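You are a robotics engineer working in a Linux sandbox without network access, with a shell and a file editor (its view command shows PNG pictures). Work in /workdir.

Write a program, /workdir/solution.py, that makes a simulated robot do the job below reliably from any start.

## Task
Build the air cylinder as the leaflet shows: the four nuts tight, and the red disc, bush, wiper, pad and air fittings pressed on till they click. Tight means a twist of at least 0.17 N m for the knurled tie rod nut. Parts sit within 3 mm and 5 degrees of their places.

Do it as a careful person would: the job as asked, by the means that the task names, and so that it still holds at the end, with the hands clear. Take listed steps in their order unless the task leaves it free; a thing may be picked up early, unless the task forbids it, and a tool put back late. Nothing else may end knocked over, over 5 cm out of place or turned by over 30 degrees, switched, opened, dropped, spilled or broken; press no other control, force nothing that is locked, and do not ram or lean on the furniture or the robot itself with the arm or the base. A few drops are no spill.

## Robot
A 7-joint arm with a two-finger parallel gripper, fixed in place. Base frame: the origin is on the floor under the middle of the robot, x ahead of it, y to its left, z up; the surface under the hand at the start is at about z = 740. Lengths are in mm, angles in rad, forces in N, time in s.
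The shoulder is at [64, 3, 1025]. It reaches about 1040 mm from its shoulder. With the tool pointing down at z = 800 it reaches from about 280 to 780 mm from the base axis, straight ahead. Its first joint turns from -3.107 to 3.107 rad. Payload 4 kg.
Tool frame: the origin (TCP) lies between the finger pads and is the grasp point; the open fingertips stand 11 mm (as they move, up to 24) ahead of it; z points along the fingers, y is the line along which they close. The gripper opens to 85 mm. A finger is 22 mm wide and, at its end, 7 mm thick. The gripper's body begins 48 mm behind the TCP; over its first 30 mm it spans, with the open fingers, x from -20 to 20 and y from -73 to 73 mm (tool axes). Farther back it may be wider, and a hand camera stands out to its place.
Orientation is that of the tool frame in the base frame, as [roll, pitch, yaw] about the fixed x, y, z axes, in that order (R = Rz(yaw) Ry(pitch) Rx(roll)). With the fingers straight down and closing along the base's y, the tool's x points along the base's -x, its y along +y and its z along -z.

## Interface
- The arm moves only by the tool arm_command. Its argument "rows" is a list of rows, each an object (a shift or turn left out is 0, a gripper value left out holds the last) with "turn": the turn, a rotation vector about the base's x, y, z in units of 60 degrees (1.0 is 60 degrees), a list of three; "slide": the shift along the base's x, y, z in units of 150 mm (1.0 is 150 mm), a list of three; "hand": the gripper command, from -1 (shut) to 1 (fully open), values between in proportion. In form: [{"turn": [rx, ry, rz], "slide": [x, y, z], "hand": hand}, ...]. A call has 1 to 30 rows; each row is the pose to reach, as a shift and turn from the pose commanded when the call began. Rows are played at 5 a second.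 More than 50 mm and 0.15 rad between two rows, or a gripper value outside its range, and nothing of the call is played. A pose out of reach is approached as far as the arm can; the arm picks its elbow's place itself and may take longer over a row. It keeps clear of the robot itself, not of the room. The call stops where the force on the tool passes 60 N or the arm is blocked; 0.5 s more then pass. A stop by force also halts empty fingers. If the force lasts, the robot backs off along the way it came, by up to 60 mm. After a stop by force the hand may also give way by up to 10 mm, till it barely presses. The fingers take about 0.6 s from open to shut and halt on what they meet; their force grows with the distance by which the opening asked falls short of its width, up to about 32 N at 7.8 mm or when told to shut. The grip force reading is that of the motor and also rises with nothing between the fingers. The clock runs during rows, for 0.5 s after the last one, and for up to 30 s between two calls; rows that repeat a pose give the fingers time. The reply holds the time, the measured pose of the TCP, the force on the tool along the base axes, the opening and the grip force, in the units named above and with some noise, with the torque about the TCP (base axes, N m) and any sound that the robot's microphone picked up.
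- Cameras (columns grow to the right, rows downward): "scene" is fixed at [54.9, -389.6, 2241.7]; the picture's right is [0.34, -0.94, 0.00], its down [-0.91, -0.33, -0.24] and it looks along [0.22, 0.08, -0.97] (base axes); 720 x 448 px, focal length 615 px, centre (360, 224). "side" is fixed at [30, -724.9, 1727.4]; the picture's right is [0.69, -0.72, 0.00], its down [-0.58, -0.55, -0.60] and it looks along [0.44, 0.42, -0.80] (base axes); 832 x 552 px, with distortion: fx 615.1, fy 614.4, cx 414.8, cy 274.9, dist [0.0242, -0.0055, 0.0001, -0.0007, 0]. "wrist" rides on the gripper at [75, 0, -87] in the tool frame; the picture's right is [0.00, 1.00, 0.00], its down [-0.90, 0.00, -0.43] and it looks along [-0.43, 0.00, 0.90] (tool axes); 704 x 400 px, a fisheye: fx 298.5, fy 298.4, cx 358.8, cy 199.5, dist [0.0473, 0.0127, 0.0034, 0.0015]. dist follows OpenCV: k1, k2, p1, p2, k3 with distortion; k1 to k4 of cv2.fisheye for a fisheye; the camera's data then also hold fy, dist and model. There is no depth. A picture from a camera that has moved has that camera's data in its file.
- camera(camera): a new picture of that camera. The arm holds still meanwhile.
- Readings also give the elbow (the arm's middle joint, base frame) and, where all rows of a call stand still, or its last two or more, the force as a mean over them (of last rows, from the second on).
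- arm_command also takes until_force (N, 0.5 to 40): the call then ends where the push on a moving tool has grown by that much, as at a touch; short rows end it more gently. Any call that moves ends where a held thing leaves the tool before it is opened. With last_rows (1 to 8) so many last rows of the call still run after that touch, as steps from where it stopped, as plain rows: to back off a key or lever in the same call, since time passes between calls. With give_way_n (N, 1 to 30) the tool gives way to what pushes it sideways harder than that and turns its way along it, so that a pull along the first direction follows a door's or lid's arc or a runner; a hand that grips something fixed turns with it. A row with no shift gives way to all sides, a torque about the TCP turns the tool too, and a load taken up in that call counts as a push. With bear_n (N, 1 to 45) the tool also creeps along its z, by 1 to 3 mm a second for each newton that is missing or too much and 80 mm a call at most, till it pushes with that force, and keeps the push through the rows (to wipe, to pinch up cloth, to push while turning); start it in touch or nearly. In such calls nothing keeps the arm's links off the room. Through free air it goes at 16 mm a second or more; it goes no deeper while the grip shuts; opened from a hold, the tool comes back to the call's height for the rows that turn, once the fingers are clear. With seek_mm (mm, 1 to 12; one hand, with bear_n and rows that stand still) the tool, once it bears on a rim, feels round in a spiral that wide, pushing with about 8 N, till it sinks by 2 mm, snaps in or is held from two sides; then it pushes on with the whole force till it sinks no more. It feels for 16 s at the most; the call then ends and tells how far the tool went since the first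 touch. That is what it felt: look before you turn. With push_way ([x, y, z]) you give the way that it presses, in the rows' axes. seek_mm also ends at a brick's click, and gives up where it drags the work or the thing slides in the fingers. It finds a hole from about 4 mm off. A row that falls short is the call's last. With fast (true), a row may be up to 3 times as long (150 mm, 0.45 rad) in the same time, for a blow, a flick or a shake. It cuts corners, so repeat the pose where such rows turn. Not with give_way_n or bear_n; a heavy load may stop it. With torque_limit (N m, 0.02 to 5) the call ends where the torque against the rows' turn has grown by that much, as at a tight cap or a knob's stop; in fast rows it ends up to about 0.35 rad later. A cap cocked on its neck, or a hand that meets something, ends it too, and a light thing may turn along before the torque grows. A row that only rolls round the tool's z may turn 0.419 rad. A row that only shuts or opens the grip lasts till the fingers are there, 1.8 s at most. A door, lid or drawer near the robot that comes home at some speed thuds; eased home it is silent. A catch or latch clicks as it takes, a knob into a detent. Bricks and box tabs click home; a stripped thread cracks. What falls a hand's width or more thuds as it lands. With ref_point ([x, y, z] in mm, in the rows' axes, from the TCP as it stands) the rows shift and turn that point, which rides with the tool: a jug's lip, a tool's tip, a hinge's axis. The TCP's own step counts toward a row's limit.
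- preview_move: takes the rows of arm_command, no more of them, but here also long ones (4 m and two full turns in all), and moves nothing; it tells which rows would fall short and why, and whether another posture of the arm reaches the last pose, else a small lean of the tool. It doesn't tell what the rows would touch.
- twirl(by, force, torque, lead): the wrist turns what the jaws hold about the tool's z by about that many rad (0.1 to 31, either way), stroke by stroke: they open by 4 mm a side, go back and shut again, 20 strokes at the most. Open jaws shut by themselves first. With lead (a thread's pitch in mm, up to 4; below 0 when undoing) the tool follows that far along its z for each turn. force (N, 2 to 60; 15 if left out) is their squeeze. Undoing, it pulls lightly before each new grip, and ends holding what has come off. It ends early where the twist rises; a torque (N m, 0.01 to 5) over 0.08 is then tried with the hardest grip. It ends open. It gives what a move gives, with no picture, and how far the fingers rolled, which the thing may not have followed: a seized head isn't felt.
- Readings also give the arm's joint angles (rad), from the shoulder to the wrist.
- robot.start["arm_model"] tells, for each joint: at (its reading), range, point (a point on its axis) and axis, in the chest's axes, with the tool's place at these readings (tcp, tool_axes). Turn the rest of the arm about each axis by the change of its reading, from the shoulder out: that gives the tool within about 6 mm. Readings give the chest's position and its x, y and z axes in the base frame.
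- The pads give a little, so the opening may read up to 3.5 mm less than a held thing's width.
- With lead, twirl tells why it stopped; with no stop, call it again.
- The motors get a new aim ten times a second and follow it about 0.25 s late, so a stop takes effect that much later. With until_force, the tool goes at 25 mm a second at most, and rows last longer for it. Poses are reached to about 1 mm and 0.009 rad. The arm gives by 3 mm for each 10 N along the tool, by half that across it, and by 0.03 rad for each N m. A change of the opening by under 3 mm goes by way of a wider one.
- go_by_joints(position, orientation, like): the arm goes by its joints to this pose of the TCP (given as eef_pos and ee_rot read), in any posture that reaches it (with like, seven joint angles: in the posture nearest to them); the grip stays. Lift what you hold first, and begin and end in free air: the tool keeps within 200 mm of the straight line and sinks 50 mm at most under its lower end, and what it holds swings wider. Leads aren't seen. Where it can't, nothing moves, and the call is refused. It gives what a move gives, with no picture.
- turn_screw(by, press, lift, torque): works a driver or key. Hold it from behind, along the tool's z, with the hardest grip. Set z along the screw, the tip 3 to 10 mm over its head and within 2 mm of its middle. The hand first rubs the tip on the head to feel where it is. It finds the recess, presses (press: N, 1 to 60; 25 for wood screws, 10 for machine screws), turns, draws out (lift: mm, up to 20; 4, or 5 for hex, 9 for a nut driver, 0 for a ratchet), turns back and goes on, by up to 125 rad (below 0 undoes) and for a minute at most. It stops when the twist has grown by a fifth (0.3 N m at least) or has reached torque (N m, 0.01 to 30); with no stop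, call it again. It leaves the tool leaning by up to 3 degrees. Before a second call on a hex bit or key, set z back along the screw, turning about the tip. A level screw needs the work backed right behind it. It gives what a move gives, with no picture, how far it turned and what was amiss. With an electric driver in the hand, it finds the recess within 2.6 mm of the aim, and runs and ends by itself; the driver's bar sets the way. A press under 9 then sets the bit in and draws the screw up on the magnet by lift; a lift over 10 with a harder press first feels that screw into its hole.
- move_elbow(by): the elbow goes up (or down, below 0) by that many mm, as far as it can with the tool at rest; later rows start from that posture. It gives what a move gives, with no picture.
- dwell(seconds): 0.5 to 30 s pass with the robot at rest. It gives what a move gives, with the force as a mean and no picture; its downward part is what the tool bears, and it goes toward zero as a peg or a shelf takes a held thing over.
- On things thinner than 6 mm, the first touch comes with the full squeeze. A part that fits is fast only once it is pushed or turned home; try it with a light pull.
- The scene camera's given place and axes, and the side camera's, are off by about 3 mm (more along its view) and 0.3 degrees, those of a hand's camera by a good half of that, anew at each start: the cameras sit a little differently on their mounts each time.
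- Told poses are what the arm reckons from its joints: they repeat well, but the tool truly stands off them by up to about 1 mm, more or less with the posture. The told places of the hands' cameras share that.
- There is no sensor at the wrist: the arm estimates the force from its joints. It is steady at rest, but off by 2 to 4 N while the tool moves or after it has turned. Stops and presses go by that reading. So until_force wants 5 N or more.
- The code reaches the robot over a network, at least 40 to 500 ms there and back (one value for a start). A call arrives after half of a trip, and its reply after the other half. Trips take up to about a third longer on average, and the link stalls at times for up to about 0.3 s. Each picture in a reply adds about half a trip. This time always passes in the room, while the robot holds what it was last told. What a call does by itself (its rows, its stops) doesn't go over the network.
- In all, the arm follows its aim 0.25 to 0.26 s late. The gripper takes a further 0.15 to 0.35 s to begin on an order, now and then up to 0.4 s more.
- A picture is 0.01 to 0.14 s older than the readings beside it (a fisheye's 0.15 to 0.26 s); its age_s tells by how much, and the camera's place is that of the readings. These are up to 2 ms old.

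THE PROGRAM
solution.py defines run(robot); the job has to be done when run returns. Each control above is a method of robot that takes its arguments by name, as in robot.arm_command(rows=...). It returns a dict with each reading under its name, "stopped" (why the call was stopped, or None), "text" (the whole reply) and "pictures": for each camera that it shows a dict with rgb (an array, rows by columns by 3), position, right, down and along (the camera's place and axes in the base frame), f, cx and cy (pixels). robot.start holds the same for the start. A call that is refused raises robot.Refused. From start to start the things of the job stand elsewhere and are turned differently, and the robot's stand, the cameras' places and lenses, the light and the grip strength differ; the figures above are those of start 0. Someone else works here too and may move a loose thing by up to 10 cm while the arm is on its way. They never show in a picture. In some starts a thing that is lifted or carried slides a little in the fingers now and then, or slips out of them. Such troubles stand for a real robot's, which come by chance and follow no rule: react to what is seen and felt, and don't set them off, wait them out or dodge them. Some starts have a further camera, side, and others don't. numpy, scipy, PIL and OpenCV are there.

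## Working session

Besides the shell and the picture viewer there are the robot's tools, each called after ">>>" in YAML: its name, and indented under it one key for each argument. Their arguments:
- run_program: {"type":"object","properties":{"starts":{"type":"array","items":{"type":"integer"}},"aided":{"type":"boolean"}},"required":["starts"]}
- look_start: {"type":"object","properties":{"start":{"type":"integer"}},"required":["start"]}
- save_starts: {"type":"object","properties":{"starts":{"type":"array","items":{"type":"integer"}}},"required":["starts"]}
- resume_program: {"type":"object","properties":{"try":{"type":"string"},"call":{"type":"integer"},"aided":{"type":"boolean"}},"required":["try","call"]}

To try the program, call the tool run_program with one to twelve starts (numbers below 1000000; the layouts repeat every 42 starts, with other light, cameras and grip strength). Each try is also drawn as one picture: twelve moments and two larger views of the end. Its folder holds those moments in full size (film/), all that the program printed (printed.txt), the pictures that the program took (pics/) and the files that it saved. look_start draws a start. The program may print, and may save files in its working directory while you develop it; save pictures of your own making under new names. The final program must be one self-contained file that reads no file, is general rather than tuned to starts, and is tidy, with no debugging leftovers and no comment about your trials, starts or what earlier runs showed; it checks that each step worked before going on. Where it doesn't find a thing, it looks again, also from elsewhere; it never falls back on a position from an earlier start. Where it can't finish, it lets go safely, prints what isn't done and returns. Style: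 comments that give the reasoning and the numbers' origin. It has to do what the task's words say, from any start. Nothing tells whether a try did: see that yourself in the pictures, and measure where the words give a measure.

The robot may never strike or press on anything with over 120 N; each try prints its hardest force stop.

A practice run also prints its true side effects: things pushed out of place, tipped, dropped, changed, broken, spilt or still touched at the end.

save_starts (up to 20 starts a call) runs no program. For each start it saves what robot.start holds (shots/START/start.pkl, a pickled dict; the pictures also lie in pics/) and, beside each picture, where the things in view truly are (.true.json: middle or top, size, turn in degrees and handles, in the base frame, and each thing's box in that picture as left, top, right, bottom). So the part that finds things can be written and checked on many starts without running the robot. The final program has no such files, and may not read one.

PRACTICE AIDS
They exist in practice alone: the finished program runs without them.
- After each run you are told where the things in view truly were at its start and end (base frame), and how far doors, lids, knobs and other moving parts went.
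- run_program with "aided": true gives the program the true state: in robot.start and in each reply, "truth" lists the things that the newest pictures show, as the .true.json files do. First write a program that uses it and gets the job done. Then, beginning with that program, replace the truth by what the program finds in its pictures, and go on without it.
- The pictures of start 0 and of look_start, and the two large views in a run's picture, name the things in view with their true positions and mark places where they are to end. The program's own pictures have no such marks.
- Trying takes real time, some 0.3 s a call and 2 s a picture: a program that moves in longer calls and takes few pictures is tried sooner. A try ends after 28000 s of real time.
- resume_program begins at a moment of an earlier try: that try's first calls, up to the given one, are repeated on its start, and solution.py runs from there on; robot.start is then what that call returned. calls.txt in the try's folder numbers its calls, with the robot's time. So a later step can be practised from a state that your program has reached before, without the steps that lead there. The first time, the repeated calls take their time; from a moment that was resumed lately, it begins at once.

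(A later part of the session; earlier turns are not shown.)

```bash
cd /workdir/dev; cat src/60_bench.py; cat devlog.py mk lk ed.py
```

```text
# ---------------------------------------------------------------------------------------------
# What is where on the bench
# ---------------------------------------------------------------------------------------------

# Large parts first: what lies inside one of them (a dark bore, say) is not a nut.
PARTS = [HEAD, BARREL, PAD, ROD, RED, BLUE, BROWN, BUSH, YELLOW, WIPER, SEAL, NUT, FITTING]


class Item:
    """A loose part: its pose, how well that fits, and the views that showed it."""

    def __init__(self, shape, pose, views):
        self.shape, self.pose, self.views = shape, pose, views
        self.score = likeness(shape, pose, views)[0]
        self.middle = pose.out(UP * shape.height / 2)
        self.solids = shape.solids(pose)
        self.lying = abs(pose.axis[2]) < 0.5

    def grips(self, lean):
        """Tool poses that hold the part across its axis, leant so far about the closing line."""
        shape, axis, (low, top) = self.shape, self.pose.axis, self.shape.grip
        across = unit(np.cross(UP, axis)) if abs(axis[2]) < 0.999 else self.pose.axes[:, 0]
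        # Each hold: a height on the axis, how far the tips sink past it, and the closing line.
        if self.lying:
            down = np.cross(across, axis)
            holds = [(height, min(shape.width / 2 - 1.2, 14), across * side) for side in (1, -1)
                     for height in ((shape.tips + top) / 2, np.clip(shape.balance, low + 3, top))]
        else:
            down = -axis * np.sign(axis[2])
            hold = (top, top - shape.tips) if axis[2] > 0 else (low, top - low - 1)
            holds = [(*hold, rot(axis * k * np.pi / 12) @ across) for k in range(24)]
        # A leaning fingertip has one corner deepest. It goes so far past the part's middle that
        # the pad is centred on the part at 0.3 of the way up from there.
        corner, turn = vec(-11 * np.sign(lean), 0, tip_ahead(shape.width)), rot([0, lean, 0])
        for height, sink, closing in holds:
            past = lean and np.clip(0.3 * sink / np.tan(2 * lean), -10, 10)
            axes = np.column_stack([np.cross(closing, down), closing, down])
            yield (Pose(self.pose.out(UP * height), axes)
                   * Pose(vec(-past, 0, sink) - turn @ corner, turn))


def best_views(views, shape, pose, count=3):
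    """The nearest views that show most of a part."""
    points = pose.out(shape.cloud)
    showing = [view for view in views if view.sees(view.project(points)).mean() > 0.9]
    return sorted(showing, key=lambda view: norm(view.pos - pose.pos))[:count]


class Bench:
    """The fixed things, as solids, and the loose parts."""

    def __init__(self, fixture, views):
        self.fixture, self.z = fixture, fixture.pos[2]
        self.items, self.built, self.refuted = [], {}, []
        chart = self.chart(views)
        cells = fixture.into(chart.points)
        # Rails and block are screwed on square to the fixture; the leaflet's stand is not.
        rail = chart.best(rail_pattern, 140, 8, [0])[1]
        other = chart.best(rail_pattern, 140, 8, [0], abs(rail.into(chart.points)[..., 0]) > 40)[1]
        block = chart.best(block_pattern, 135, 24, [0], within(cells, 150, 500))[1]
        self.leaflet = chart.best(leaflet_pattern, 245, 4, np.arange(-0.45, 0.46, 0.025),
                                  within(cells, 130, 300, (220, 0)))[1]
        self.low = [Solid(rail, (12, 124), 0, 8), Solid(other, (12, 124), 0, 8),
                    Solid(block, (30, 113), 0, 22), Solid(fixture, (64, 84), 0, 10),
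                    Solid(fixture, (60, 13), 0, 22), Solid(fixture, (40, 40), 0, 32),
                    Solid(fixture * Pose([0, 55, 0]), (13, 15), 0, 32)]
        # The sheet leans back by half a radian and stands 260 mm high.
        self.tall = [Solid(self.leaflet * Pose([0, 0, 0], rot([0, 0.46, 0])) * Pose([27, 0, 0]),
                           (30, 222), 0, 310)]
        self.tall += [Solid(fixture * Pose([x, y, 0]), [4], 0, 131) for x, y in TIE_RODS]
        self.mat = self._mat_outline(chart)

    def _mat_outline(self, chart):
        labels, _ = ndimage.label(ndimage.binary_opening(chart.plan("mat", 4) > 0.7, iterations=4))
        mat = labels == np.bincount(labels[labels > 0]).argmax()
        corners = self.fixture.into(chart.points[mat])
        return np.percentile(corners, 0.05, 0), np.percentile(corners, 99.95, 0)

    def chart(self, views, centre=None, half=(360, 720)):
        centre = self.fixture.out([60, 0, 0]) if centre is None else centre
        return Chart(views, Pose(centre, rot(UP * heading(self.fixture.axes[:, 0]))), half)

    def open_mat(self, points, margin=0.0):
        """Whether points are over the mat and not behind the leaflet, whose drawings mislead."""
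        p, q = self.fixture.into(points)[..., :2], self.leaflet.into(points)
        return (np.all((p > self.mat[0][:2] + margin) & (p < self.mat[1][:2] - margin), -1)
                & ~((q[..., 0] > -margin) & (abs(q[..., 1]) < 215 + margin)))

    def supports(self):
        return self.low + [solid for item in self.built.values() for solid in item.solids]

    def floor(self, point):
        """The spot under a point, or just over it, at which a thing would rest."""
        tops = [solid.pose.pos[2] + solid.half[-1] for solid in self.supports()
                if solid.gap(at_height(point, solid.pose.pos[2])) < 0]
        return at_height(point, max([self.z] + [top for top in tops if top < point[2] + 20]))

    def solids(self, but=None):
        parts = [item for item in self.items + list(self.built.values()) if item is not but]
        return self.low + self.tall + [solid for item in parts for solid in item.solids]

    def fit(self, shape, pose, views):
        """The item at about this pose. Rings may lie on a rail or lean on its edge."""
        middle = pose.out(UP * shape.height / 2)
        spot = at_height(middle, self.z)
        guesses = [pose, Pose(pose.pos + UP * (self.floor(middle)[2] - pose.pos[2]
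                                               - shape.lowest(pose.axis)), pose.axes)]
        if shape.flat and gap_to(self.low, spot + UP * 4) < shape.radius + 3:
            guesses += [shape.resting(spot, unit(UP + level(a) * rise / shape.radius))
                        for a in np.arange(8) * np.pi / 4 + heading(self.fixture.axes[:, 0])
                        for rise in (4.5, 7.5)]
        elif shape is HEAD or abs(pose.axis[2]) < 0.5:
            guesses += [guesses[1].turned(UP * (a + b), middle)
                        for a in np.arange(-2, 3) * (0.03 if shape in (HEAD, ROD) else 0.1)
                        for b in np.arange(4 if shape is HEAD else 1) * np.pi / 2]
        shifts = vec(*[(x, y, 0) for x in range(-4, 5) for y in range(-4, 5)]) * 1.2
        pose = refine(shape, best_guess(shape, guesses, shifts, views), views, (5, 5, 2), 0.1)
        return Item(shape, self.at_rest(shape, pose, views), views)

    def fit_tumbled(self, shape, pose, views):
        """As fit, for a part that has fallen and may lean on something at any slant."""
        spot = self.floor(pose.out(UP * shape.height / 2))
        shifts = vec(*[(x, y, z) for x in range(-10, 11, 2) for y in range(-10, 11, 2)
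                       for z in (-8, -4, 0, 4, 8)])
        rough = [best_guess(shape, [shape.resting(spot, rot(level(a) * tilt) @ UP)
                                    for a in np.arange(12) * np.pi / 6], shifts, views)
                 for tilt in (np.arange(0.3, 1.6, 0.3) if shape.flat else np.arange(0.4, 3, 0.4))]
        items = [Item(shape, pose, views)]
        for guess in rough:
            item = Item(shape, refine(shape, guess, views, (5, 5, 5), 0.2), views)
            points = item.pose.out(shape.cloud)
            if gap_to(self.solids(), points[points[:, 2] > item.middle[2] - 4]).min() < 4:
                items.append(item)
        return max(items, key=lambda item: item.score)

    def at_rest(self, shape, pose, views):
        """A part that rests about as it would on a level floor does so exactly, unless there is
        something to lean on. That sharpens the fit."""
        middle = pose.out(UP * shape.height / 2)
        axis = max((rot(UP * heading(pose.axis)) @ axis for axis in shape.attitudes()),
                   key=lambda axis: axis @ pose.axis)
        exact = shape.resting(self.floor(middle), axis)
        may_lean = gap_to(self.low, exact.out(shape.cloud) * [1, 1, 0] + UP * self.z).min() < 3
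        if may_lean and (angle_between(axis, pose.axis) > (0.09 if shape.flat else 0.2)
                         or abs(exact.out(UP * shape.height / 2)[2] - middle[2]) > 4):
            return pose
        if abs(axis[2]) < 0.5:
            exact.axes = rot(UP * heading(axis)) @ rot([0, np.arccos(axis[2]), 0])
            return refine(shape, exact, views, (5, 5, 0.05), (0.1, 0.0005))
        exact.axes = rot(swing(pose.axis, axis)) @ pose.axes
        return refine(shape, exact, views, (5, 5, 0.05), 0.0005)

    def known(self, shape):
        return [item for item in self.items if item.shape is shape]

    def missing(self, shape):
        return shape.count - sum(i.shape is shape for i in self.items + list(self.built.values()))

    def take_stock(self, views):
        self.items, chart = [], self.chart(views)
        for shape in PARTS:
            if self.missing(shape):
                self.find(chart, shape)

    def recheck(self, item, views):
        """Fits an item anew to close views. If the newest doesn't bear it out, the part is sought
        in that view alone, since it may have been moved. None if it isn't there either."""
        fresh = self.fit(item.shape, item.pose, views)
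        doubt = likeness(item.shape, fresh.pose, views[-1:])[0] < (0.3 if fresh.lying else 0.5)
        log('  recheck', item.shape.name, len(views), fresh.middle, 'moved', fresh.middle - item.middle, 'tilt %.1f' % np.degrees(angle_between(fresh.pose.axis, UP)), 's %.2f' % fresh.score, doubt)  # DEV
        self.items.remove(item)
        if doubt or fresh.lying and item.shape is not ROD and fresh.score < 0.6:
            found = self.find(self.chart(views[-1:], self.floor(item.middle), (110, 110)),
                              item.shape, 1)
            if found:
                return found[0]
        self.items.append(item if doubt else fresh)
        return None if doubt else fresh

    def find(self, chart, shape, count=None, least=0.55):
        """Adds the missing parts of this shape from the chart. Upright ones are by far the most
        usual, so other attitudes are only tried where those don't convince, and count less."""
        count, found = count or self.missing(shape), []
        where = self.open_mat(chart.points)
        taken = [solid for solid in self.solids() if solid not in self.low]
        passes = [(axis, self.fit, 0.15 * (axis[2] < -0.5)) for axis in shape.attitudes()]
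        passes += [(UP, self.fit_tumbled, 0.1)] * (shape.round and shape.height < 40)
        for axis, fit, handicap in passes:
            tried = 0
            for score, pose in sightings(chart, shape, axis, where):
                if tried > count + 2 or sum(merit > 1.05 for merit, _ in found) >= count:
                    break
                spot = self.floor(pose.out(UP * shape.height / 2))
                pose = pose.shifted(UP * (spot - chart.frame.pos))
                views = best_views(chart.views, shape, pose)
                if views and is_free(shape, pose, taken):
                    tried += 1
                    if fit == self.fit or gap_to(self.supports(), spot) < shape.radius + 10:
                        item = fit(shape, pose, views)
                        found.append((item.score + 0.5 * score - handicap - self.doubt(item), item))
            if sum(merit > 1.05 for merit, _ in found) >= count:
                break
        added = []
        log('   find', shape.name, ' '.join('%.2f/%.2f@%d,%d,%d,%d' % (m, i.score, *i.middle - UP * self.z, np.degrees(np.arccos(min(1,i.pose.axis[2])))) for m, i in sorted(found, key=lambda f: -f[0])[:count + 2]))  # DEV
        for merit, item in sorted(found, key=lambda fit: -fit[0]):
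            if merit > least and len(added) < count and is_free(shape, item.pose, self.solids()):
                added.append(item)
                self.items.append(item)
        return added

    def doubt(self, item):
        """What speaks against a sighting: it has proved wrong before, or it is a black part where
        the block and the base have their dark holes."""
        before = sum(other.shape is item.shape and norm(other.middle - item.middle) < 15
                     for other in self.refuted)
        on_top = 15 < self.floor(item.middle)[2] - self.z < 40
        return 0.2 * before + 0.5 * (on_top and item.shape is NUT)


def is_free(shape, pose, solids):
    """Whether a part at this pose keeps out of the solids, but for the error of a rough fit."""
    core = np.outer(np.arange(7, max(8, shape.height), 4), UP)
    return gap_to(solids, pose.out(core)).min() > 0 and np.mean(
        gap_to(solids, pose.out(shape.cloud)) < -1) < 0.3


# dev-only logging
import builtins, pickle, time as _time
np.set_printoptions(precision=2,suppress=True,linewidth=200)
_log=open('log.txt','w')
def log(*a): builtins.print(*a,file=_log,flush=True)
_STD=('time_s','eef_pos','ee_rot','contact_force','torque','opening','grip_force','joint angles','elbow','chest','joints allow','mean force')
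_call=Arm.call; NCALL=[0]; CUR=[None]
def _logged(self,control,**k):
    r=_call(self,control,**k); NCALL[0]+=1
    if control!='camera':
        y,l=yaw_and_lean(self.tool.axes)
        log('  #%d'%NCALL[0],control if control!='arm_command' else len(k['rows']),' '.join('%s=%s'%(a[:5],b) for a,b in k.items() if a not in('rows','like','position','orientation','push_way')),r['eef_pos'],'y%.2f l%.2f %.2f'%(y,l[0],l[1]),'F',r['contact_force'],'o',r['opening'],r['grip_force'],'el %d'%((self.elbow-self.shoulder)@level(self.bearing(self.wrist(self.tool))+np.pi/2)),'t',r['time_s'],r['stopped'] or '',[l for l in r['text'].split('\n') if not l.startswith(_STD) and l!=r['stopped']] or '')
    else:
        from PIL import Image
        log('  #%d pic'%NCALL[0])
        p=dict(r['pictures'][k['camera']]); p['pose']=(self.tool.pos,self.tool.axes,self.opening); p['truth']=r.get('truth'); p['mount']=self.mount.copy()
        p['held']=self.shape and (self.shape.name,self.held.pos,self.held.axes); p['fixture']=self.bench and (self.bench.fixture.pos,self.bench.fixture.axes); p['step']=CUR[0] and (INSIDE+NUTS+OUTSIDE).index(CUR[0])
        Image.fromarray(p.pop('rgb')).save('p%04d.png'%NCALL[0],compress_level=1); pickle.dump(p,open('p%04d.pkl'%NCALL[0],'wb'))
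        ts=[t for t in r.get('truth') or [] if CUR[0] and CUR[0].shape.name in t['name']]
        if ts:
            t=min(ts,key=lambda t:norm((t['centre']-self.tool.pos)[:2]))
            log('    TRUTH',t['centre'],'fix',self.bench.fixture.into(np.array(t['centre']))[:2].round(1),'foot',t['foot_top_z'][0]-740,'tilt',t['tilt'],'yaw',t['yaw'])
    return r
Arm.call=_logged
STEPS=INSIDE+NUTS+OUTSIDE
def _state(b):
    P=lambda p:p and (p.pos,p.axes)
    S=lambda s:(P(s.pose),s.half)
    return dict(mount=b.mount,fixture=P(b.bench.fixture),leaflet=P(b.bench.leaflet),mat=b.bench.mat,low=[S(s) for s in b.bench.low],tall=[S(s) for s in b.bench.tall],items=[(i.shape.name,P(i.pose)) for i in b.bench.items],opening=b.opening_asked,to_do=[0]*len(b.jobs))
def _restore(b,d):
    if isinstance(d,str): d=pickle.load(open(d,'rb'))
    P=lambda p:p and Pose(*p)
    S=lambda s:Solid(P(s[0]),s[1][:-1],-s[1][-1],s[1][-1]); N={s.name:s for s in PARTS}
    b.mount,b.opening_asked=d['mount'],d['opening']; e=b.bench=Bench.__new__(Bench)
    e.fixture,e.leaflet,e.mat=P(d['fixture']),P(d['leaflet']),d['mat']; e.z=e.fixture.pos[2]; e.low=[S(s) for s in d['low']]; e.tall=[S(s) for s in d['tall'][:6]]
    e.items=[Item(N[k],P(p),[]) for k,p in d['items']]; e.built={}; e.refuted=[]
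    while len(b.jobs)>len(d['to_do'])+4*('left' in d and len(d['to_do'])>5): b.note_built(b.jobs.pop(0)[1])
_insist=Builder.insist; _T0=_time.time()
def _ins(self,action,step):
    CUR[0]=step; n=25-len(self.jobs); pickle.dump(_state(self),open('state%02d.pkl'%n,'wb')); log('JOB',n,action.__name__,step.shape.name,'after call',NCALL[0],'real %.0f'%(_time.time()-_T0))
    return _insist(self,action,step)
Builder.insist=_ins
#!/bin/bash
cd /workdir/dev; cat src/*.py devlog.py "$@" > ../solution.py; python -m py_compile ../solution.py
#!/bin/bash
# lk run : key lines
d=$(ls -d /workdir/runs/$1*/ | tail -1)
grep -E "JOB|SETBACK|  hold|  seen|  foot |pressed|heard|twirl|seek_|NOTE" $d/log.txt | sed -e 's/ F \[[^]]*\]//' -e 's/the force on the tool changed by as much as was asked[^[]*/FORCE /' -e 's/; the commanded pose is now the measured one//' -e 's/stopped in row [0-9]*: //' -e 's/it sank and bears again, or is held from two sides/SANK/' -e 's/the tool went since the first touch/went/' -e "s/, 'stopped: [^']*'//" -e 's/the twist at the wrist rose to the torque asked for/TIGHT/' -e 's/  */ /g' | cut -c1-${W:-200}
def sub(f,a,b):
    f='/workdir/dev/'+f; s=open(f).read(); assert s.count(a)==1,(f,a,s.count(a)); open(f,'w').write(s.replace(a,b))
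def between(f,a,b,new):
    f='/workdir/dev/'+f; s=open(f).read(); i=s.index(a); j=s.index(b,i) if b else len(s); open(f,'w').write(s[:i]+new+s[j:])
G,V,A,S,C,F,B,H,U=['src/'+n+'.py' for n in '10_geom 20_view 30_arm 45_shapes 50_chart 55_fixture 60_bench 70_handler 80_builder'.split()]
```

```bash
cd /workdir/dev; W=170 ./lk 030_start3 | tail -50; cat ../runs/030_start3/printed.txt | tail -30 | cut -c1-250
```

```text
 pressed 16 [-0.13 0.39 -0.46]
 pressed 24 [-0.13 0.49 -0.56]
 pressed 34 [-0.03 0.59 -0.56]
 seen rod wiper ring 1 [ 0.15 -0.14 1.16] tilt 0.1 s 0.76
 pressed 10 [-0.23 0.39 0.04]
 pressed 16 [-0.23 0.29 0.04]
 pressed 24 [-0.03 0.59 -0.36]
 pressed 34 [ 0.07 0.69 -0.36]
SETBACK the rod wiper ring does not go home
 seen rod wiper ring 1 [ 0.14 -0.38 1.21] tilt 0.2 s 0.76
 pressed 10 [-0.03 0.19 0.14]
 pressed 16 [0.07 0.19 0.14]
 pressed 24 [ 0.27 0.49 -0.26]
 pressed 34 [ 0.37 0.59 -0.26]
 seen rod wiper ring 1 [ 0.13 -0.67 1.24] tilt 0.2 s 0.71
 pressed 10 [-0.53 -0.21 0.04]
 pressed 16 [-0.03 -0.11 0.04]
 pressed 24 [ 0.17 0.19 -0.36]
 pressed 34 [ 0.27 0.29 -0.46]
 seen rod wiper ring 1 [ 0.15 -0.46 1.8 ] tilt 0.3 s 0.74
 pressed 10 [-0.33 0.09 0.04]
 pressed 16 [-0.33 0.49 -0.26]
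 pressed 24 [-0.33 0.49 -0.26]
 pressed 34 [-0.23 0.59 -0.36]
 seen rod wiper ring 1 [ 0.11 -0.4 1.91] tilt 0.1 s 0.79
 pressed 10 [-0.23 0.39 -0.06]
 pressed 16 [-0.13 0.49 -0.36]
 pressed 24 [-0.03 0.49 -0.36]
 pressed 34 [ 0.07 0.59 -0.46]
 seen rod wiper ring 1 [ 0.14 -0.35 1.79] tilt 0.0 s 0.73
 pressed 10 [-0.13 -0.11 0.14]
 pressed 16 [-0.03 -0.21 0.14]
 pressed 24 [ 0.27 0.19 -0.26]
 pressed 34 [ 0.37 0.29 -0.36]
 seen rod wiper ring 1 [ 0.1 -0.1 2.32] tilt 0.2 s 0.69
 pressed 10 [-0.33 0.39 0.04]
 pressed 16 [-0.13 0.49 -0.26]
 pressed 24 [-0.03 0.59 -0.26]
 pressed 34 [-0.03 0.59 -0.36]
 seen rod wiper ring 1 [ 0.12 -0.11 2.2 ] tilt 0.1 s 0.73
 pressed 10 [-0.43 -0.21 0.24]
 pressed 16 [-0.33 -0.21 0.24]
 pressed 24 [ 0.07 0.29 -0.06]
 pressed 34 [ 0.07 0.59 -0.36]
 seen rod wiper ring 1 [ 0.12 -0.4 1.6 ] tilt 0.3 s 0.71
 pressed 10 [ 0.07 0.09 -0.06]
 pressed 16 [ 0.17 0.09 -0.06]
 pressed 24 [ 0.37 0.19 -0.46]
 pressed 34 [ 0.47 0.19 -0.46]
SETBACK the rod wiper ring does not go home
Stopped: the arm did not get through (stopped in row 6: the force on the tool passed its limit at 86 N (the readings are from after the stop); the commanded pose is now the measured one).
Not done: fit the tie rod nut.
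Not done: tighten the tie rod nut.
Not done: tighten the tie rod nut.
Not done: tighten the tie rod nut.
Not done: tighten the tie rod nut.
Not done: retighten the tie rod nut.
Not done: retighten the tie rod nut.
Not done: retighten the tie rod nut.
Not done: retighten the tie rod nut.
Not done: fit the rod bush.
Not done: fit the rod wiper ring.
Not done: fit the pressure pad.
Not done: fit the air fitting.
Not done: fit the air fitting.
```

```bash
cd /workdir/dev; W=200 ./lk 030_start4 | tail -12; W=200 ./lk 030_start14 | tail -12; W=200 ./lk 030_start0 | tail -12
```

```text
 foot 125.2 [-0.25 -0.04]
 seen tie rod nut 1 [-0.24 0.11 0.44] tilt 1.1 s 0.73
JOB 9 fit tie rod nut after call 305 real 461
 hold tie rod nut | [-0.4 0.2 -0. ] -0.00 s=0.90 | [-0.1 0.1 -0.3] -0.00 s=0.75 | [-1.5 -0.2 -8.4] -0.44 s=0.57 
 foot 125.4 [-0.2 -0.39]
 seen tie rod nut 1 [-0.27 0.14 -0.2 ] tilt 0.6 s 0.78
JOB 10 fit tie rod nut after call 349 real 543
SETBACK the arm did not get through (the held thing left the tool)
 hold tie rod nut | [-0.5 -0. -0. ] 0.00 s=0.67 | [-0. -0. 1.3] -0.00 s=0.20 | [-1.9 0.4 2.3] 0.04 s=0.52 
 foot 125.3 [ 0.39 -0.02]
 seen tie rod nut 1 [-0.21 0.05 0.47] tilt 0.5 s 0.88
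JOB 11 fit tie rod nut after call 423 real 661
 pressed 16 [ 1.02 -0.56 -2.18]
 pressed 24 [ 1.12 -0.56 -2.28]
 pressed 34 [ 1.22 -0.56 -2.48]
 seen retaining disc 1 [ 0.18 -0.37 1.03] tilt 0.4 s 0.89
 pressed 10 [-0.1 0.49 -1.98]
 pressed 16 [ 0.2 0.69 -2.28]
 pressed 24 [ 0.2 0.79 -2.38]
 #247 1 until=34 [445.7, 418.4, 830.9] y0.78 l-0.65 -0.00 o 0.0 28.6 el 66 t 430.6 ['heard: snap']
 pressed 34 [ 0.1 0.69 -2.48]
JOB 5 fit cushion ring after call 249 real 392
SETBACK the cushion ring was not in the fingers
SETBACK the arm did not get through (the held thing left the tool)
JOB 0 fit barrel seal after call 43 real 124
 hold barrel seal | [ 0.1 -0.1 -0.2] -0.01 s=0.85 | [ 0.1 -0.1 -0.3] -0.00 s=0.73 | [-0.6 -0.1 1. ] -0.04 s=0.56 
 foot 33.6 [-0.36 -0.43]
JOB 1 fit piston rod after call 57 real 148
SETBACK the piston rod could not be got between the fingers
SETBACK the piston rod could not be got between the fingers
```

```bash
cd /workdir/dev; sed -i 's|^d=.*|d=/workdir/runs/$1; [ -d $d ] \|\| d=$(ls -d /workdir/runs/$1*/ \| tail -1)|' lk lg; cat lg; W=170 ./lk 030_start3 | tail -22; grep -n "JOB 11" ../runs/030_start3/log.txt; 
```

```text
#!/bin/bash
# lg [run] : compact log (A=1 shows plain moves too)
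d=/workdir/runs/$1; [ -d $d ] || d=$(ls -d /workdir/runs/$1*/ | tail -1)
grep -v " pic$" $d/log.txt | ( [ -n "$A" ] && cat || grep -vE "^  #[0-9]+ [0-9]+ (fast=True)? \[.* t [0-9.]+ +$" | sed -e 's/ F \[[^]]*\]//' ) | sed -e 's/the force on the tool changed by as much as was asked[^[]*/FORCE /' -e 's/; the commanded pose is now the measured one//' -e 's/  */ /g' | cut -c1-${W:-200}
 seen tie rod nut 1 [-0.15 0.07 -1. ] tilt 0.6 s 0.89
JOB 11 fit tie rod nut after call 424 real 809
NOTE shove inf None
SETBACK the tie rod nut can't be reached
NOTE shove 1.4461709930504292 [-70. -0.16 0. ]
SETBACK the arm did not get through (the force on the tool passed its limit at 67 N (the readings are from after the stop))
NOTE shove 1.4461709930504292 [-70. -0.16 0. ]
SETBACK the arm did not get through (the force on the tool passed its limit at 88 N (the readings are from after the stop))
NOTE shove 1.4461709930504292 [-70. -0.16 0. ]
SETBACK the arm did not get through (the force on the tool passed its limit at 60 N (the readings are from after the stop))
NOTE shove 1.4461709930504292 [-70. -0.16 0. ]
SETBACK the arm did not get through (the force on the tool passed its limit at 60 N (the readings are from after the stop))
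NOTE shove 1.4461709930504292 [-70. -0.16 0. ]
SETBACK the arm did not get through (the force on the tool passed its limit at 69 N (the readings are from after the stop))
NOTE shove 1.4461709930504292 [-70. -0.16 0. ]
SETBACK the arm did not get through (the force on the tool passed its limit at 90 N (the readings are from after the stop))
NOTE shove 1.4461709930504292 [-70. -0.16 0. ]
SETBACK the arm did not get through (the force on the tool passed its limit at 67 N (the readings are from after the stop))
NOTE shove 1.4461709930504292 [-70. -0.16 0. ]
SETBACK the arm did not get through (the force on the tool passed its limit at 60 N (the readings are from after the stop))
NOTE shove 1.4461709930504292 [-70. -0.16 0. ]
SETBACK the arm did not get through (the force on the tool passed its limit at 86 N (the readings are from after the stop))
634:JOB 11 fit tie rod nut after call 424 real 809
```

```bash
cd /workdir/dev; sed -n '/JOB 11/,$p' ../runs/030_start3/log.txt | sed -e 's/the force on the tool changed by as much as was asked[^[]*/FORCE /' -e 's/; the commanded pose is now the measured one//' -e 's/  */ /g' | cut -c1-190 | head -70
```

```text
JOB 11 fit tie rod nut after call 424 real 809
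 #425 24 [466.4, -169.1, 1029.9] y-0.39 l0.00 0.00 F [2.2, -0.6, -0.8] o 31.2 0.0 el 79 t 941.2 
 #426 go_by_joints [466.0, -169.5, 1030.2] y-0.39 l-0.00 0.00 F [2.1, 0.0, 0.5] o 31.2 0.2 el -5 t 944.2 
 #427 24 [482.6, -308.7, 842.4] y1.60 l0.00 -0.89 F [1.2, -1.6, 4.5] o 35.9 0.0 el -55 t 950.6 
 #428 pic
 TRUTH [490.0, -180.0, 870.0] fix [ 29.6 -30.4] foot 118.0 tilt 0 yaw -129.0
 recheck tie rod nut 1 [ 482.61 -216.87 761.88] moved [-3.49 3.09 0. ] tilt 90.0 s 0.00 True
 find tie rod nut 0.68/0.49@512,-129,22,95 0.63/0.34@512,-116,21,0 0.60/0.27@513,-123,22,90
NOTE shove inf None
SETBACK the tie rod nut can't be reached
 #429 2 [482.5, -308.8, 842.4] y1.60 l0.00 -0.89 F [0.0, -2.3, 3.9] o 35.9 0.0 el -55 t 960.9 
 #430 10 [425.6, -229.8, 949.2] y1.08 l0.00 -0.44 F [2.1, 0.8, 0.6] o 85.3 0.2 el -63 t 963.8 
 #431 pic
 TRUTH [430.0, -180.0, 870.0] fix [-30.4 -30.3] foot 118.0 tilt 0 yaw -150.0
 #432 6 [562.1, -174.8, 948.7] y1.29 l-0.00 -0.45 F [2.9, 0.1, 2.0] o 85.3 0.1 el -70 t 966.1 
 #433 pic
 TRUTH [490.0, -180.0, 870.0] fix [ 29.6 -30.4] foot 118.0 tilt 0 yaw -129.0
 #434 6 [487.6, -59.0, 949.7] y1.50 l-0.01 -0.44 F [0.6, -0.9, 1.8] o 85.3 0.1 el -82 t 968.5 
 #435 pic
 TRUTH [490.0, -120.0, 870.0] fix [29.7 29.6] foot 118.0 tilt 0 yaw 78.0
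 find tie rod nut 0.59/0.38@438,-201,22,89 0.55/0.45@438,-201,29,92 0.52/0.32@438,-201,21,0
 find tie rod nut 0.62/0.38@438,-201,22,89 0.56/0.45@438,-201,30,92 0.56/0.35@438,-200,21,0
NOTE shove 1.4461709930504292 [-70. -0.16 0. ]
 #436 30 [467.0, -230.0, 879.1] y-1.43 l0.03 0.47 F [-0.5, -0.4, 2.1] o 0.0 18.1 el 37 t 997.1 stopped in row 30: the force on the tool passed its limit at 67 N (the readings are from after 
SETBACK the arm did not get through (stopped in row 30: the force on the tool passed its limit at 67 N (the readings are from after the stop))
 #437 2 [468.7, -230.1, 879.4] y-1.43 l0.03 0.46 F [1.6, -1.9, 1.3] o 0.0 0.0 el 37 t 998.2 ['stops so far: 1, the hardest at 67 N']
NOTE shove 1.4461709930504292 [-70. -0.16 0. ]
 #438 6 [465.4, -239.8, 874.2] y-1.56 l0.03 0.51 F [-0.9, -1.2, 3.1] o 0.0 0.1 el 39 t 1008.9 stopped in row 6: the force on the tool passed its limit at 88 N (the readings are from after th
SETBACK the arm did not get through (stopped in row 6: the force on the tool passed its limit at 88 N (the readings are from after the stop))
 #439 2 [465.4, -238.9, 874.4] y-1.56 l0.03 0.51 F [0.2, -0.4, 2.0] o 0.0 0.0 el 39 t 1010.0 ['stops so far: 2, the hardest at 88 N']
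NOTE shove 1.4461709930504292 [-70. -0.16 0. ]
 #440 6 [461.6, -235.3, 876.2] y-1.57 l0.00 0.50 F [-1.2, 0.5, 3.7] o 0.0 0.3 el 40 t 1026.3 stopped in row 5: the force on the tool passed its limit at 60 N (the readings are from after the
SETBACK the arm did not get through (stopped in row 5: the force on the tool passed its limit at 60 N (the readings are from after the stop))
 #441 2 [461.6, -235.2, 876.2] y-1.57 l0.00 0.50 F [-0.7, 0.8, 3.3] o 0.0 0.6 el 40 t 1027.4 ['stops so far: 3, the hardest at 88 N']
NOTE shove 1.4461709930504292 [-70. -0.16 0. ]
 #442 6 [462.2, -235.9, 876.0] y-1.57 l-0.00 0.50 F [-0.7, -0.5, 3.4] o 0.0 1.0 el 40 t 1040.5 stopped in row 6: the force on the tool passed its limit at 60 N (the readings are from after t
SETBACK the arm did not get through (stopped in row 6: the force on the tool passed its limit at 60 N (the readings are from after the stop))
 #443 2 [462.4, -235.8, 876.2] y-1.57 l0.00 0.50 F [-0.4, -0.7, 2.2] o 0.0 0.2 el 40 t 1041.7 ['stops so far: 4, the hardest at 88 N']
NOTE shove 1.4461709930504292 [-70. -0.16 0. ]
 #444 6 [463.3, -239.7, 873.9] y-1.56 l0.02 0.51 F [-1.4, -1.8, 4.2] o 0.5 0.7 el 39 t 1054.8 stopped in row 6: the force on the tool passed its limit at 69 N (the readings are from after th
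SETBACK the arm did not get through (stopped in row 6: the force on the tool passed its limit at 69 N (the readings are from after the stop))
 #445 2 [463.4, -239.7, 874.0] y-1.56 l0.02 0.51 F [-1.4, -2.1, 5.1] o 0.5 0.6 el 39 t 1055.9 ['stops so far: 5, the hardest at 88 N']
NOTE shove 1.4461709930504292 [-70. -0.16 0. ]
 #446 6 [463.7, -239.2, 874.1] y-1.55 l0.02 0.51 F [-3.1, -2.2, 4.3] o 0.5 0.6 el 37 t 1068.5 stopped in row 6: the force on the tool passed its limit at 90 N (the readings are from after th
SETBACK the arm did not get through (stopped in row 6: the force on the tool passed its limit at 90 N (the readings are from after the stop))
 #447 2 [463.5, -239.2, 874.1] y-1.55 l0.02 0.50 F [-3.4, -1.8, 4.3] o 0.5 0.6 el 37 t 1069.6 ['stops so far: 6, the hardest at 90 N']
NOTE shove 1.4461709930504292 [-70. -0.16 0. ]
 #448 6 [463.6, -239.0, 874.2] y-1.56 l0.02 0.50 F [-1.1, 0.1, 3.9] o 0.0 0.3 el 38 t 1079.2 stopped in row 6: the force on the tool passed its limit at 67 N (the readings are from after the
SETBACK the arm did not get through (stopped in row 6: the force on the tool passed its limit at 67 N (the readings are from after the stop))
 #449 2 [463.6, -239.0, 874.3] y-1.56 l0.02 0.49 F [-1.1, -0.8, 3.8] o 0.0 0.2 el 37 t 1080.3 ['stops so far: 7, the hardest at 90 N']
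NOTE shove 1.4461709930504292 [-70. -0.16 0. ]
 #450 6 [461.6, -236.2, 875.7] y-1.56 l-0.00 0.50 F [0.1, -1.2, 3.8] o 0.0 3.4 el 39 t 1091.8 stopped in row 6: the force on the tool passed its limit at 60 N (the readings are from after th
SETBACK the arm did not get through (stopped in row 6: the force on the tool passed its limit at 60 N (the readings are from after the stop))
 #451 2 [462.3, -235.9, 875.7] y-1.56 l-0.00 0.50 F [-1.0, 0.8, 4.0] o 0.0 12.3 el 38 t 1093.4 ['stops so far: 8, the hardest at 90 N']
NOTE shove 1.4461709930504292 [-70. -0.16 0. ]
 #452 6 [464.9, -237.9, 874.9] y-1.55 l0.03 0.52 F [-1.2, -1.2, 1.9] o 0.0 0.5 el 36 t 1106.1 stopped in row 6: the force on the tool passed its limit at 86 N (the readings are from after th
SETBACK the arm did not get through (stopped in row 6: the force on the tool passed its limit at 86 N (the readings are from after the stop))
 #453 14 [404.9, -202.3, 1079.2] y-0.54 l-0.00 -0.01 F [1.3, -1.4, 1.2] o 85.3 0.1 el 5 t 1109.7 ['stops so far: 9, the hardest at 90 N']
```

```bash
cd /workdir/dev; grep -E "find|calib" ../runs/030_start3/log.txt | head -20 | cut -c1-220; W=170 ./lk 030_start3 | head -50; ls ../runs/030_start3 | grep -v "^p0" | head -40
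```

```text
calib [ 460.36 -149.64  739.87] [-0.18  0.17  2.25] [0.01 0.48 0.41] [0.73 0.73 0.62] 18 18 0.23713645822427037
calib [ 460.36 -149.64  739.88] [-0.18  0.17  2.25] [0.01 0.47 0.41] [0.72 0.74 0.62] 18 18 0.23684628882074132
   find cylinder head 1.04/0.73@598,-480,17,0 0.50/0.19@459,-151,49,0 0.30/0.08@415,-324,40,0
   find cylinder barrel 1.28/0.93@523,-340,32,0
   find pressure pad 1.25/0.88@353,217,11,0
   find piston rod 0.90/0.57@295,-81,68,0 0.65/0.39@676,-247,16,98 0.53/0.29@677,-227,16,98
   find retaining disc 1.18/0.83@421,38,12,0
   find piston seal 1.03/0.71@503,145,11,18 0.94/0.72@503,145,11,18
   find sensor ring 1.36/0.97@612,215,2,0
   find rod bush 0.91/0.66@358,-237,12,0 0.56/0.45@411,127,11,64 0.55/0.50@357,-233,12,179
   find cushion ring 1.04/0.77@410,129,9,26 0.94/0.78@410,129,9,26
   find rod wiper ring 1.11/0.78@435,195,12,0
   find barrel seal 0.97/0.78@576,-49,1,0
   find tie rod nut 1.33/0.94@270,-453,11,0 1.32/0.95@275,-376,11,0 1.22/0.94@311,86,11,0 1.04/0.78@432,-33,11,0 0.91/0.52@276,-374,12,90 0.83/0.52@311,87,11,89
   find air fitting 1.33/0.95@347,-327,14,0 1.31/0.91@588,-272,14,0
   find cushion ring 0.88/0.74@410,129,11,28 0.78/0.74@410,129,11,28
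   find cushion ring 0.63/0.69@407,132,9,22 0.54/0.70@407,132,9,23
   find cylinder head 1.09/0.78@598,-479,17,0
   find cylinder barrel 1.28/0.93@524,-340,32,0
   find pressure pad 1.26/0.88@353,217,12,0
JOB 0 fit barrel seal after call 43 real 149
 hold barrel seal | [-1. 0.2 -0.2] -0.00 s=0.71 | [0.1 0.2 2.4] 0.00 s=0.05 | [-0.1 -0.2 -2.2] -0.00 s=0.59 
 foot 32.5 [ 0.66 -0.1 ]
JOB 1 fit piston rod after call 57 real 173
 hold piston rod | [ 0.5 -0.2 0.1] 0.00 s=0.68 | [-0. -0.2 1.7] 0.00 s=0.57 | [ 0.1 -0.1 2. ] 0.02 s=0.56 
 foot 27.2 [-0.32 0.35]
JOB 2 fit piston seal after call 71 real 190
 hold piston seal | [-0.5 0.1 0.1] -0.00 s=0.95 | [-0.3 0.1 0. ] 0.00 s=0.83 | [-1. 0.1 0.8] -0.01 s=0.62 
 foot 95.8 [-0.86 0.23]
 seen piston seal 1 [ 1. 0.1 -1.84] tilt 3.1 s 0.83
JOB 3 fit sensor ring after call 88 real 211
 hold sensor ring | [-0.6 0.1 -0.2] -0.00 s=0.92 | [-0.1 0. -0.8] -0.00 s=0.82 | [-1.1 0.1 0.6] -0.03 s=0.62 
 foot 96.2 [0.18 0.32]
 seen sensor ring 1 [0.95 0.52 0.68] tilt 11.3 s 0.60
 seen sensor ring 2 [-0.21 0.62 2.73] tilt 3.0 s 0.50
JOB 4 fit retaining disc after call 107 real 238
 hold retaining disc | [-0.3 0.2 0. ] 0.00 s=0.95 | [-0.2 0.2 -0.1] -0.00 s=0.83 | [-0.7 0.2 0.6] -0.01 s=0.65 
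 foot 147.7 [0.08 0.52]
 #120 3 bear_=7 seek_=3 [460.7, -149.7, 855.8] y-1.57 l-0.00 -0.00 o 48.9 22.0 el 18 t 243.9 ['went: [-0.3, 0.8, -52.7]']
 foot 94.1 [-0.63 0.12]
 seen retaining disc 1 [ 0. -0.11 -0.55] tilt 0.5 s 0.91
 pressed 10 [ 0. 0.1 -1.74]
 pressed 16 [ 0.2 0.5 -1.74]
 #129 3 until=24 [460.8, -118.9, 831.9] y-0.00 l-0.64 -0.00 o 0.0 18.4 el 7 t 260.4 FORCE ['heard: snap']
 pressed 24 [ 0.5 0.5 -1.44]
JOB 5 fit cushion ring after call 131 real 282
SETBACK the cushion ring could not be got between the fingers
SETBACK the cushion ring was not in the fingers
 hold cushion ring | [-0.3 -0.1 -0.1] -0.00 s=0.97 | [-0.1 -0.1 -0.3] -0.00 s=0.85 | [-1.6 -0.1 1.9] -0.05 s=0.65 
 foot 94.8 [-0.13 -0.12]
 seen cushion ring 1 [-0.08 0.11 2.44] tilt 0.2 s 0.73
JOB 6 fit cylinder barrel after call 215 real 418
 hold cylinder barrel | [0.2 0. 0.5] 0.00 s=0.56 | [0. 0. 1.1] 0.00 s=0.45 | [ 1.6 -0.4 -1. ] -0.02 s=0.33 
 foot 45.5 [ 0.26 -0.04]
 seen cylinder barrel 1 [-0.19 0.36 2. ] tilt 0.3 s 0.82
JOB 7 fit cylinder head after call 232 real 438
 hold cylinder head | [ 0.3 -0. -0.1] -0.00 s=0.88 | [ 0.3 -0. -0. ] -0.00 s=0.76 | [ 0.4 -0.1 -0.1] -0.00 s=0.58 
 foot 94.0 [ 0.03 -0.16]
JOB 8 fit tie rod nut after call 258 real 474
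 hold tie rod nut | [0.4 0.1 0.1] 0.00 s=0.66 | [-0.1 0.1 0.8] 0.00 s=0.61 | [-1.4 -0. 3.2] 0.04 s=0.47 
 foot 125.5 [0.02 0.11]
 seen tie rod nut 1 [-0.32 0.1 -0.42] tilt 0.5 s 0.85
JOB 9 fit tie rod nut after call 299 real 549
 #320 21 [455.5, 32.8, 820.9] y-0.01 l-0.00 -0.00 o 9.1 0.1 el -29 t 643.1 the held thing left the tool ['heard: thud']
SETBACK the arm did not get through (the held thing left the tool)
SETBACK the tie rod nut is not where it was
 hold tie rod nut | [-0.1 0. 0. ] 0.00 s=0.76 | [-0.1 0. 0.1] 0.00 s=0.65 | [-3.2 0.1 -6.6] -0.47 s=0.51 
 foot 125.6 [0.28 0.12]
 seen tie rod nut 1 [-0.08 0.14 -0.87] tilt 0.7 s 0.73
JOB 10 fit tie rod nut after call 380 real 720
calls.txt
film
film.png
log.txt
pics
printed.txt
solution.py
state00.pkl
state01.pkl
state02.pkl
state03.pkl
state04.pkl
state05.pkl
state06.pkl
state07.pkl
state08.pkl
state09.pkl
state10.pkl
state11.pkl
```

```bash
cd /workdir/dev; sed -n '/JOB 9/,/JOB 10/p' ../runs/030_start3/log.txt | sed -e 's/the force on the tool changed by as much as was asked[^[]*/FORCE /' -e 's/; the commanded pose is now the measured one//' -e 's/  */ /g' | cut -c1-190 | head -52
```

```text
JOB 9 fit tie rod nut after call 299 real 549
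 #300 24 [484.3, -117.8, 1029.8] y-0.27 l0.00 -0.01 F [1.3, -0.6, -0.3] o 30.7 0.1 el 102 t 607.8 
 #301 go_by_joints [483.5, -117.9, 1030.3] y-0.27 l0.00 0.00 F [0.9, 0.3, -1.3] o 30.7 0.0 el -4 t 611.2 
 #302 11 [326.3, 82.9, 870.0] y-0.26 l-0.00 0.16 F [0.9, -1.2, -0.6] o 35.6 0.1 el -20 t 614.2 
 #303 pic
 TRUTH [312.0, 87.0, 751.0] fix [-147.8 237. ] foot 0.0 tilt 0 yaw -2.0
 recheck tie rod nut 1 [311.8 87.2 751.18] moved [-0.42 0.51 -0.01] tilt 0.0 s 0.95 False
 #304 4 [316.3, 85.7, 802.1] y-0.25 l-0.00 0.16 F [1.3, 0.5, 2.0] o 35.6 0.1 el -25 t 616.4 
 #305 pic
 TRUTH [312.0, 87.0, 751.0] fix [-147.8 237. ] foot 0.0 tilt 0 yaw -2.0
 recheck tie rod nut 2 [311.83 86.95 751.17] moved [ 0.04 -0.24 -0. ] tilt 0.0 s 0.92 False
 #306 5 until=6 [313.0, 86.8, 779.9] y-0.25 l-0.00 0.15 F [0.2, -0.8, -1.8] o 35.6 0.0 el -26 t 618.7 
 #307 2 [312.1, 87.1, 779.8] y-0.25 l-0.00 0.16 F [0.2, 0.2, -1.7] o 23.1 21.4 el -26 t 620.2 
HELD tie rod nut [ 5.98 -0. 39.48] pitch 0.156
 #308 4 [317.1, 85.9, 809.9] y-0.25 l-0.00 0.16 F [0.4, -0.2, -3.4] o 23.1 21.2 el -24 t 621.7 
 #309 9 [299.7, 290.2, 814.4] y-0.00 l0.01 0.15 F [0.9, 0.6, -1.3] o 23.1 22.0 el -37 t 624.4 
 #310 9 until=6 [299.2, 289.6, 779.5] y-0.00 l0.00 0.16 F [0.0, -1.3, 0.4] o 23.1 21.6 el -41 t 627.1 stopped in row 9: FORCE 
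 #311 2 [299.3, 289.8, 779.5] y0.00 l0.00 0.16 F [-0.1, -2.5, -0.6] o 34.3 0.1 el -42 t 629.0 
 #312 2 [303.3, 290.0, 802.8] y0.00 l0.00 0.15 F [0.7, -0.8, -1.4] o 34.3 0.1 el -41 t 630.1 
 #313 4 [298.9, 290.0, 870.4] y-0.00 l0.00 -0.00 F [-1.6, -0.2, 0.8] o 36.4 0.1 el -25 t 632.4 
 #314 pic
 TRUTH [299.0, 290.0, 751.0] fix [-160.4 440. ] foot 0.0 tilt 0 yaw 13.0
 recheck tie rod nut 1 [298.61 289.96 751.18] moved [-0.4 0.26 0.3 ] tilt 0.0 s 0.92 False
 #315 4 [298.7, 289.6, 800.0] y-0.01 l0.00 0.00 F [-1.8, 0.1, -0.3] o 36.4 0.1 el -24 t 634.4 
 #316 pic
 TRUTH [299.0, 290.0, 751.0] fix [-160.4 440. ] foot 0.0 tilt 0 yaw 13.0
 recheck tie rod nut 2 [298.62 289.8 751.17] moved [ 0.01 -0.16 -0. ] tilt 0.0 s 0.91 False
 #317 5 until=6 [298.2, 289.1, 778.1] y-0.00 l-0.00 0.00 F [-0.1, -2.4, 0.4] o 36.4 0.0 el -24 t 636.8 
 #318 2 [298.3, 289.4, 778.6] y-0.00 l0.00 -0.00 F [0.0, -2.4, -0.1] o 23.1 22.1 el -25 t 638.3 
HELD tie rod nut [ 0.32 0. 38.73] pitch -0.000
 #319 4 [298.2, 289.5, 808.6] y-0.00 l0.00 -0.00 F [1.6, -1.4, -0.5] o 23.1 21.8 el -25 t 639.8 
 #320 21 [455.5, 32.8, 820.9] y-0.01 l-0.00 -0.00 F [1.9, 0.5, -1.9] o 9.1 0.1 el -29 t 643.1 stopped in row 11: the held thing left the tool ['heard: thud']
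SETBACK the arm did not get through (stopped in row 11: the held thing left the tool)
 #321 2 [454.8, 35.7, 820.8] y-0.00 l-0.00 -0.00 F [1.6, -0.2, -1.9] o 9.1 0.0 el -29 t 644.3 
 #322 2 [454.8, 35.7, 820.9] y-0.00 l-0.00 -0.00 F [1.5, -0.3, -2.0] o 34.1 0.1 el -29 t 646.0 
 #323 16 [406.6, -84.8, 949.0] y1.41 l-0.00 -0.45 F [1.0, -1.7, -0.3] o 85.3 0.1 el -124 t 650.2 
 #324 pic
 TRUTH [490.0, -120.0, 870.0] fix [29.7 29.6] foot 118.0 tilt 0 yaw 78.0
 #325 6 [517.6, 11.8, 948.9] y1.66 l0.00 -0.44 F [0.1, -3.4, -0.3] o 85.3 0.0 el -132 t 652.7 
 #326 pic
 TRUTH [490.0, -120.0, 870.0] fix [29.7 29.6] foot 118.0 tilt 0 yaw 78.0
 #327 6 [406.0, 90.8, 949.3] y1.91 l-0.00 -0.44 F [1.2, -1.5, -0.5] o 85.3 0.1 el -146 t 655.0 
 #328 pic
 TRUTH [490.0, -120.0, 870.0] fix [29.7 29.6] foot 118.0 tilt 0 yaw 78.0
 find tie rod nut 0.88/0.64@408,-131,21,0 0.80/0.56@407,-166,22,89 0.79/0.62@512,-125,25,50
 #329 30 [381.9, -99.3, 907.5] y-1.17 l0.01 0.47 F [0.1, -0.8, 0.2] o 35.6 0.1 el -21 t 676.9 
 #330 16 [336.5, -173.2, 846.4] y-2.62 l0.00 0.89 F [-0.5, -0.8, 1.0] o 35.6 0.0 el -4 t 680.8 
 #331 pic
 TRUTH [490.0, -120.0, 870.0] fix [29.7 29.6] foot 118.0 tilt 0 yaw 78.0
 recheck tie rod nut 1 [ 405.46 -134.99 761.18] moved [-2.72 -3.63 0. ] tilt 0.0 s 0.14 True
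 find tie rod nut 0.34/0.08@357,-214,12,89 0.29/0.08@348,-214,11,0 0.17/0.09@365,-212,11,179
SETBACK the tie rod nut is not where it was
```

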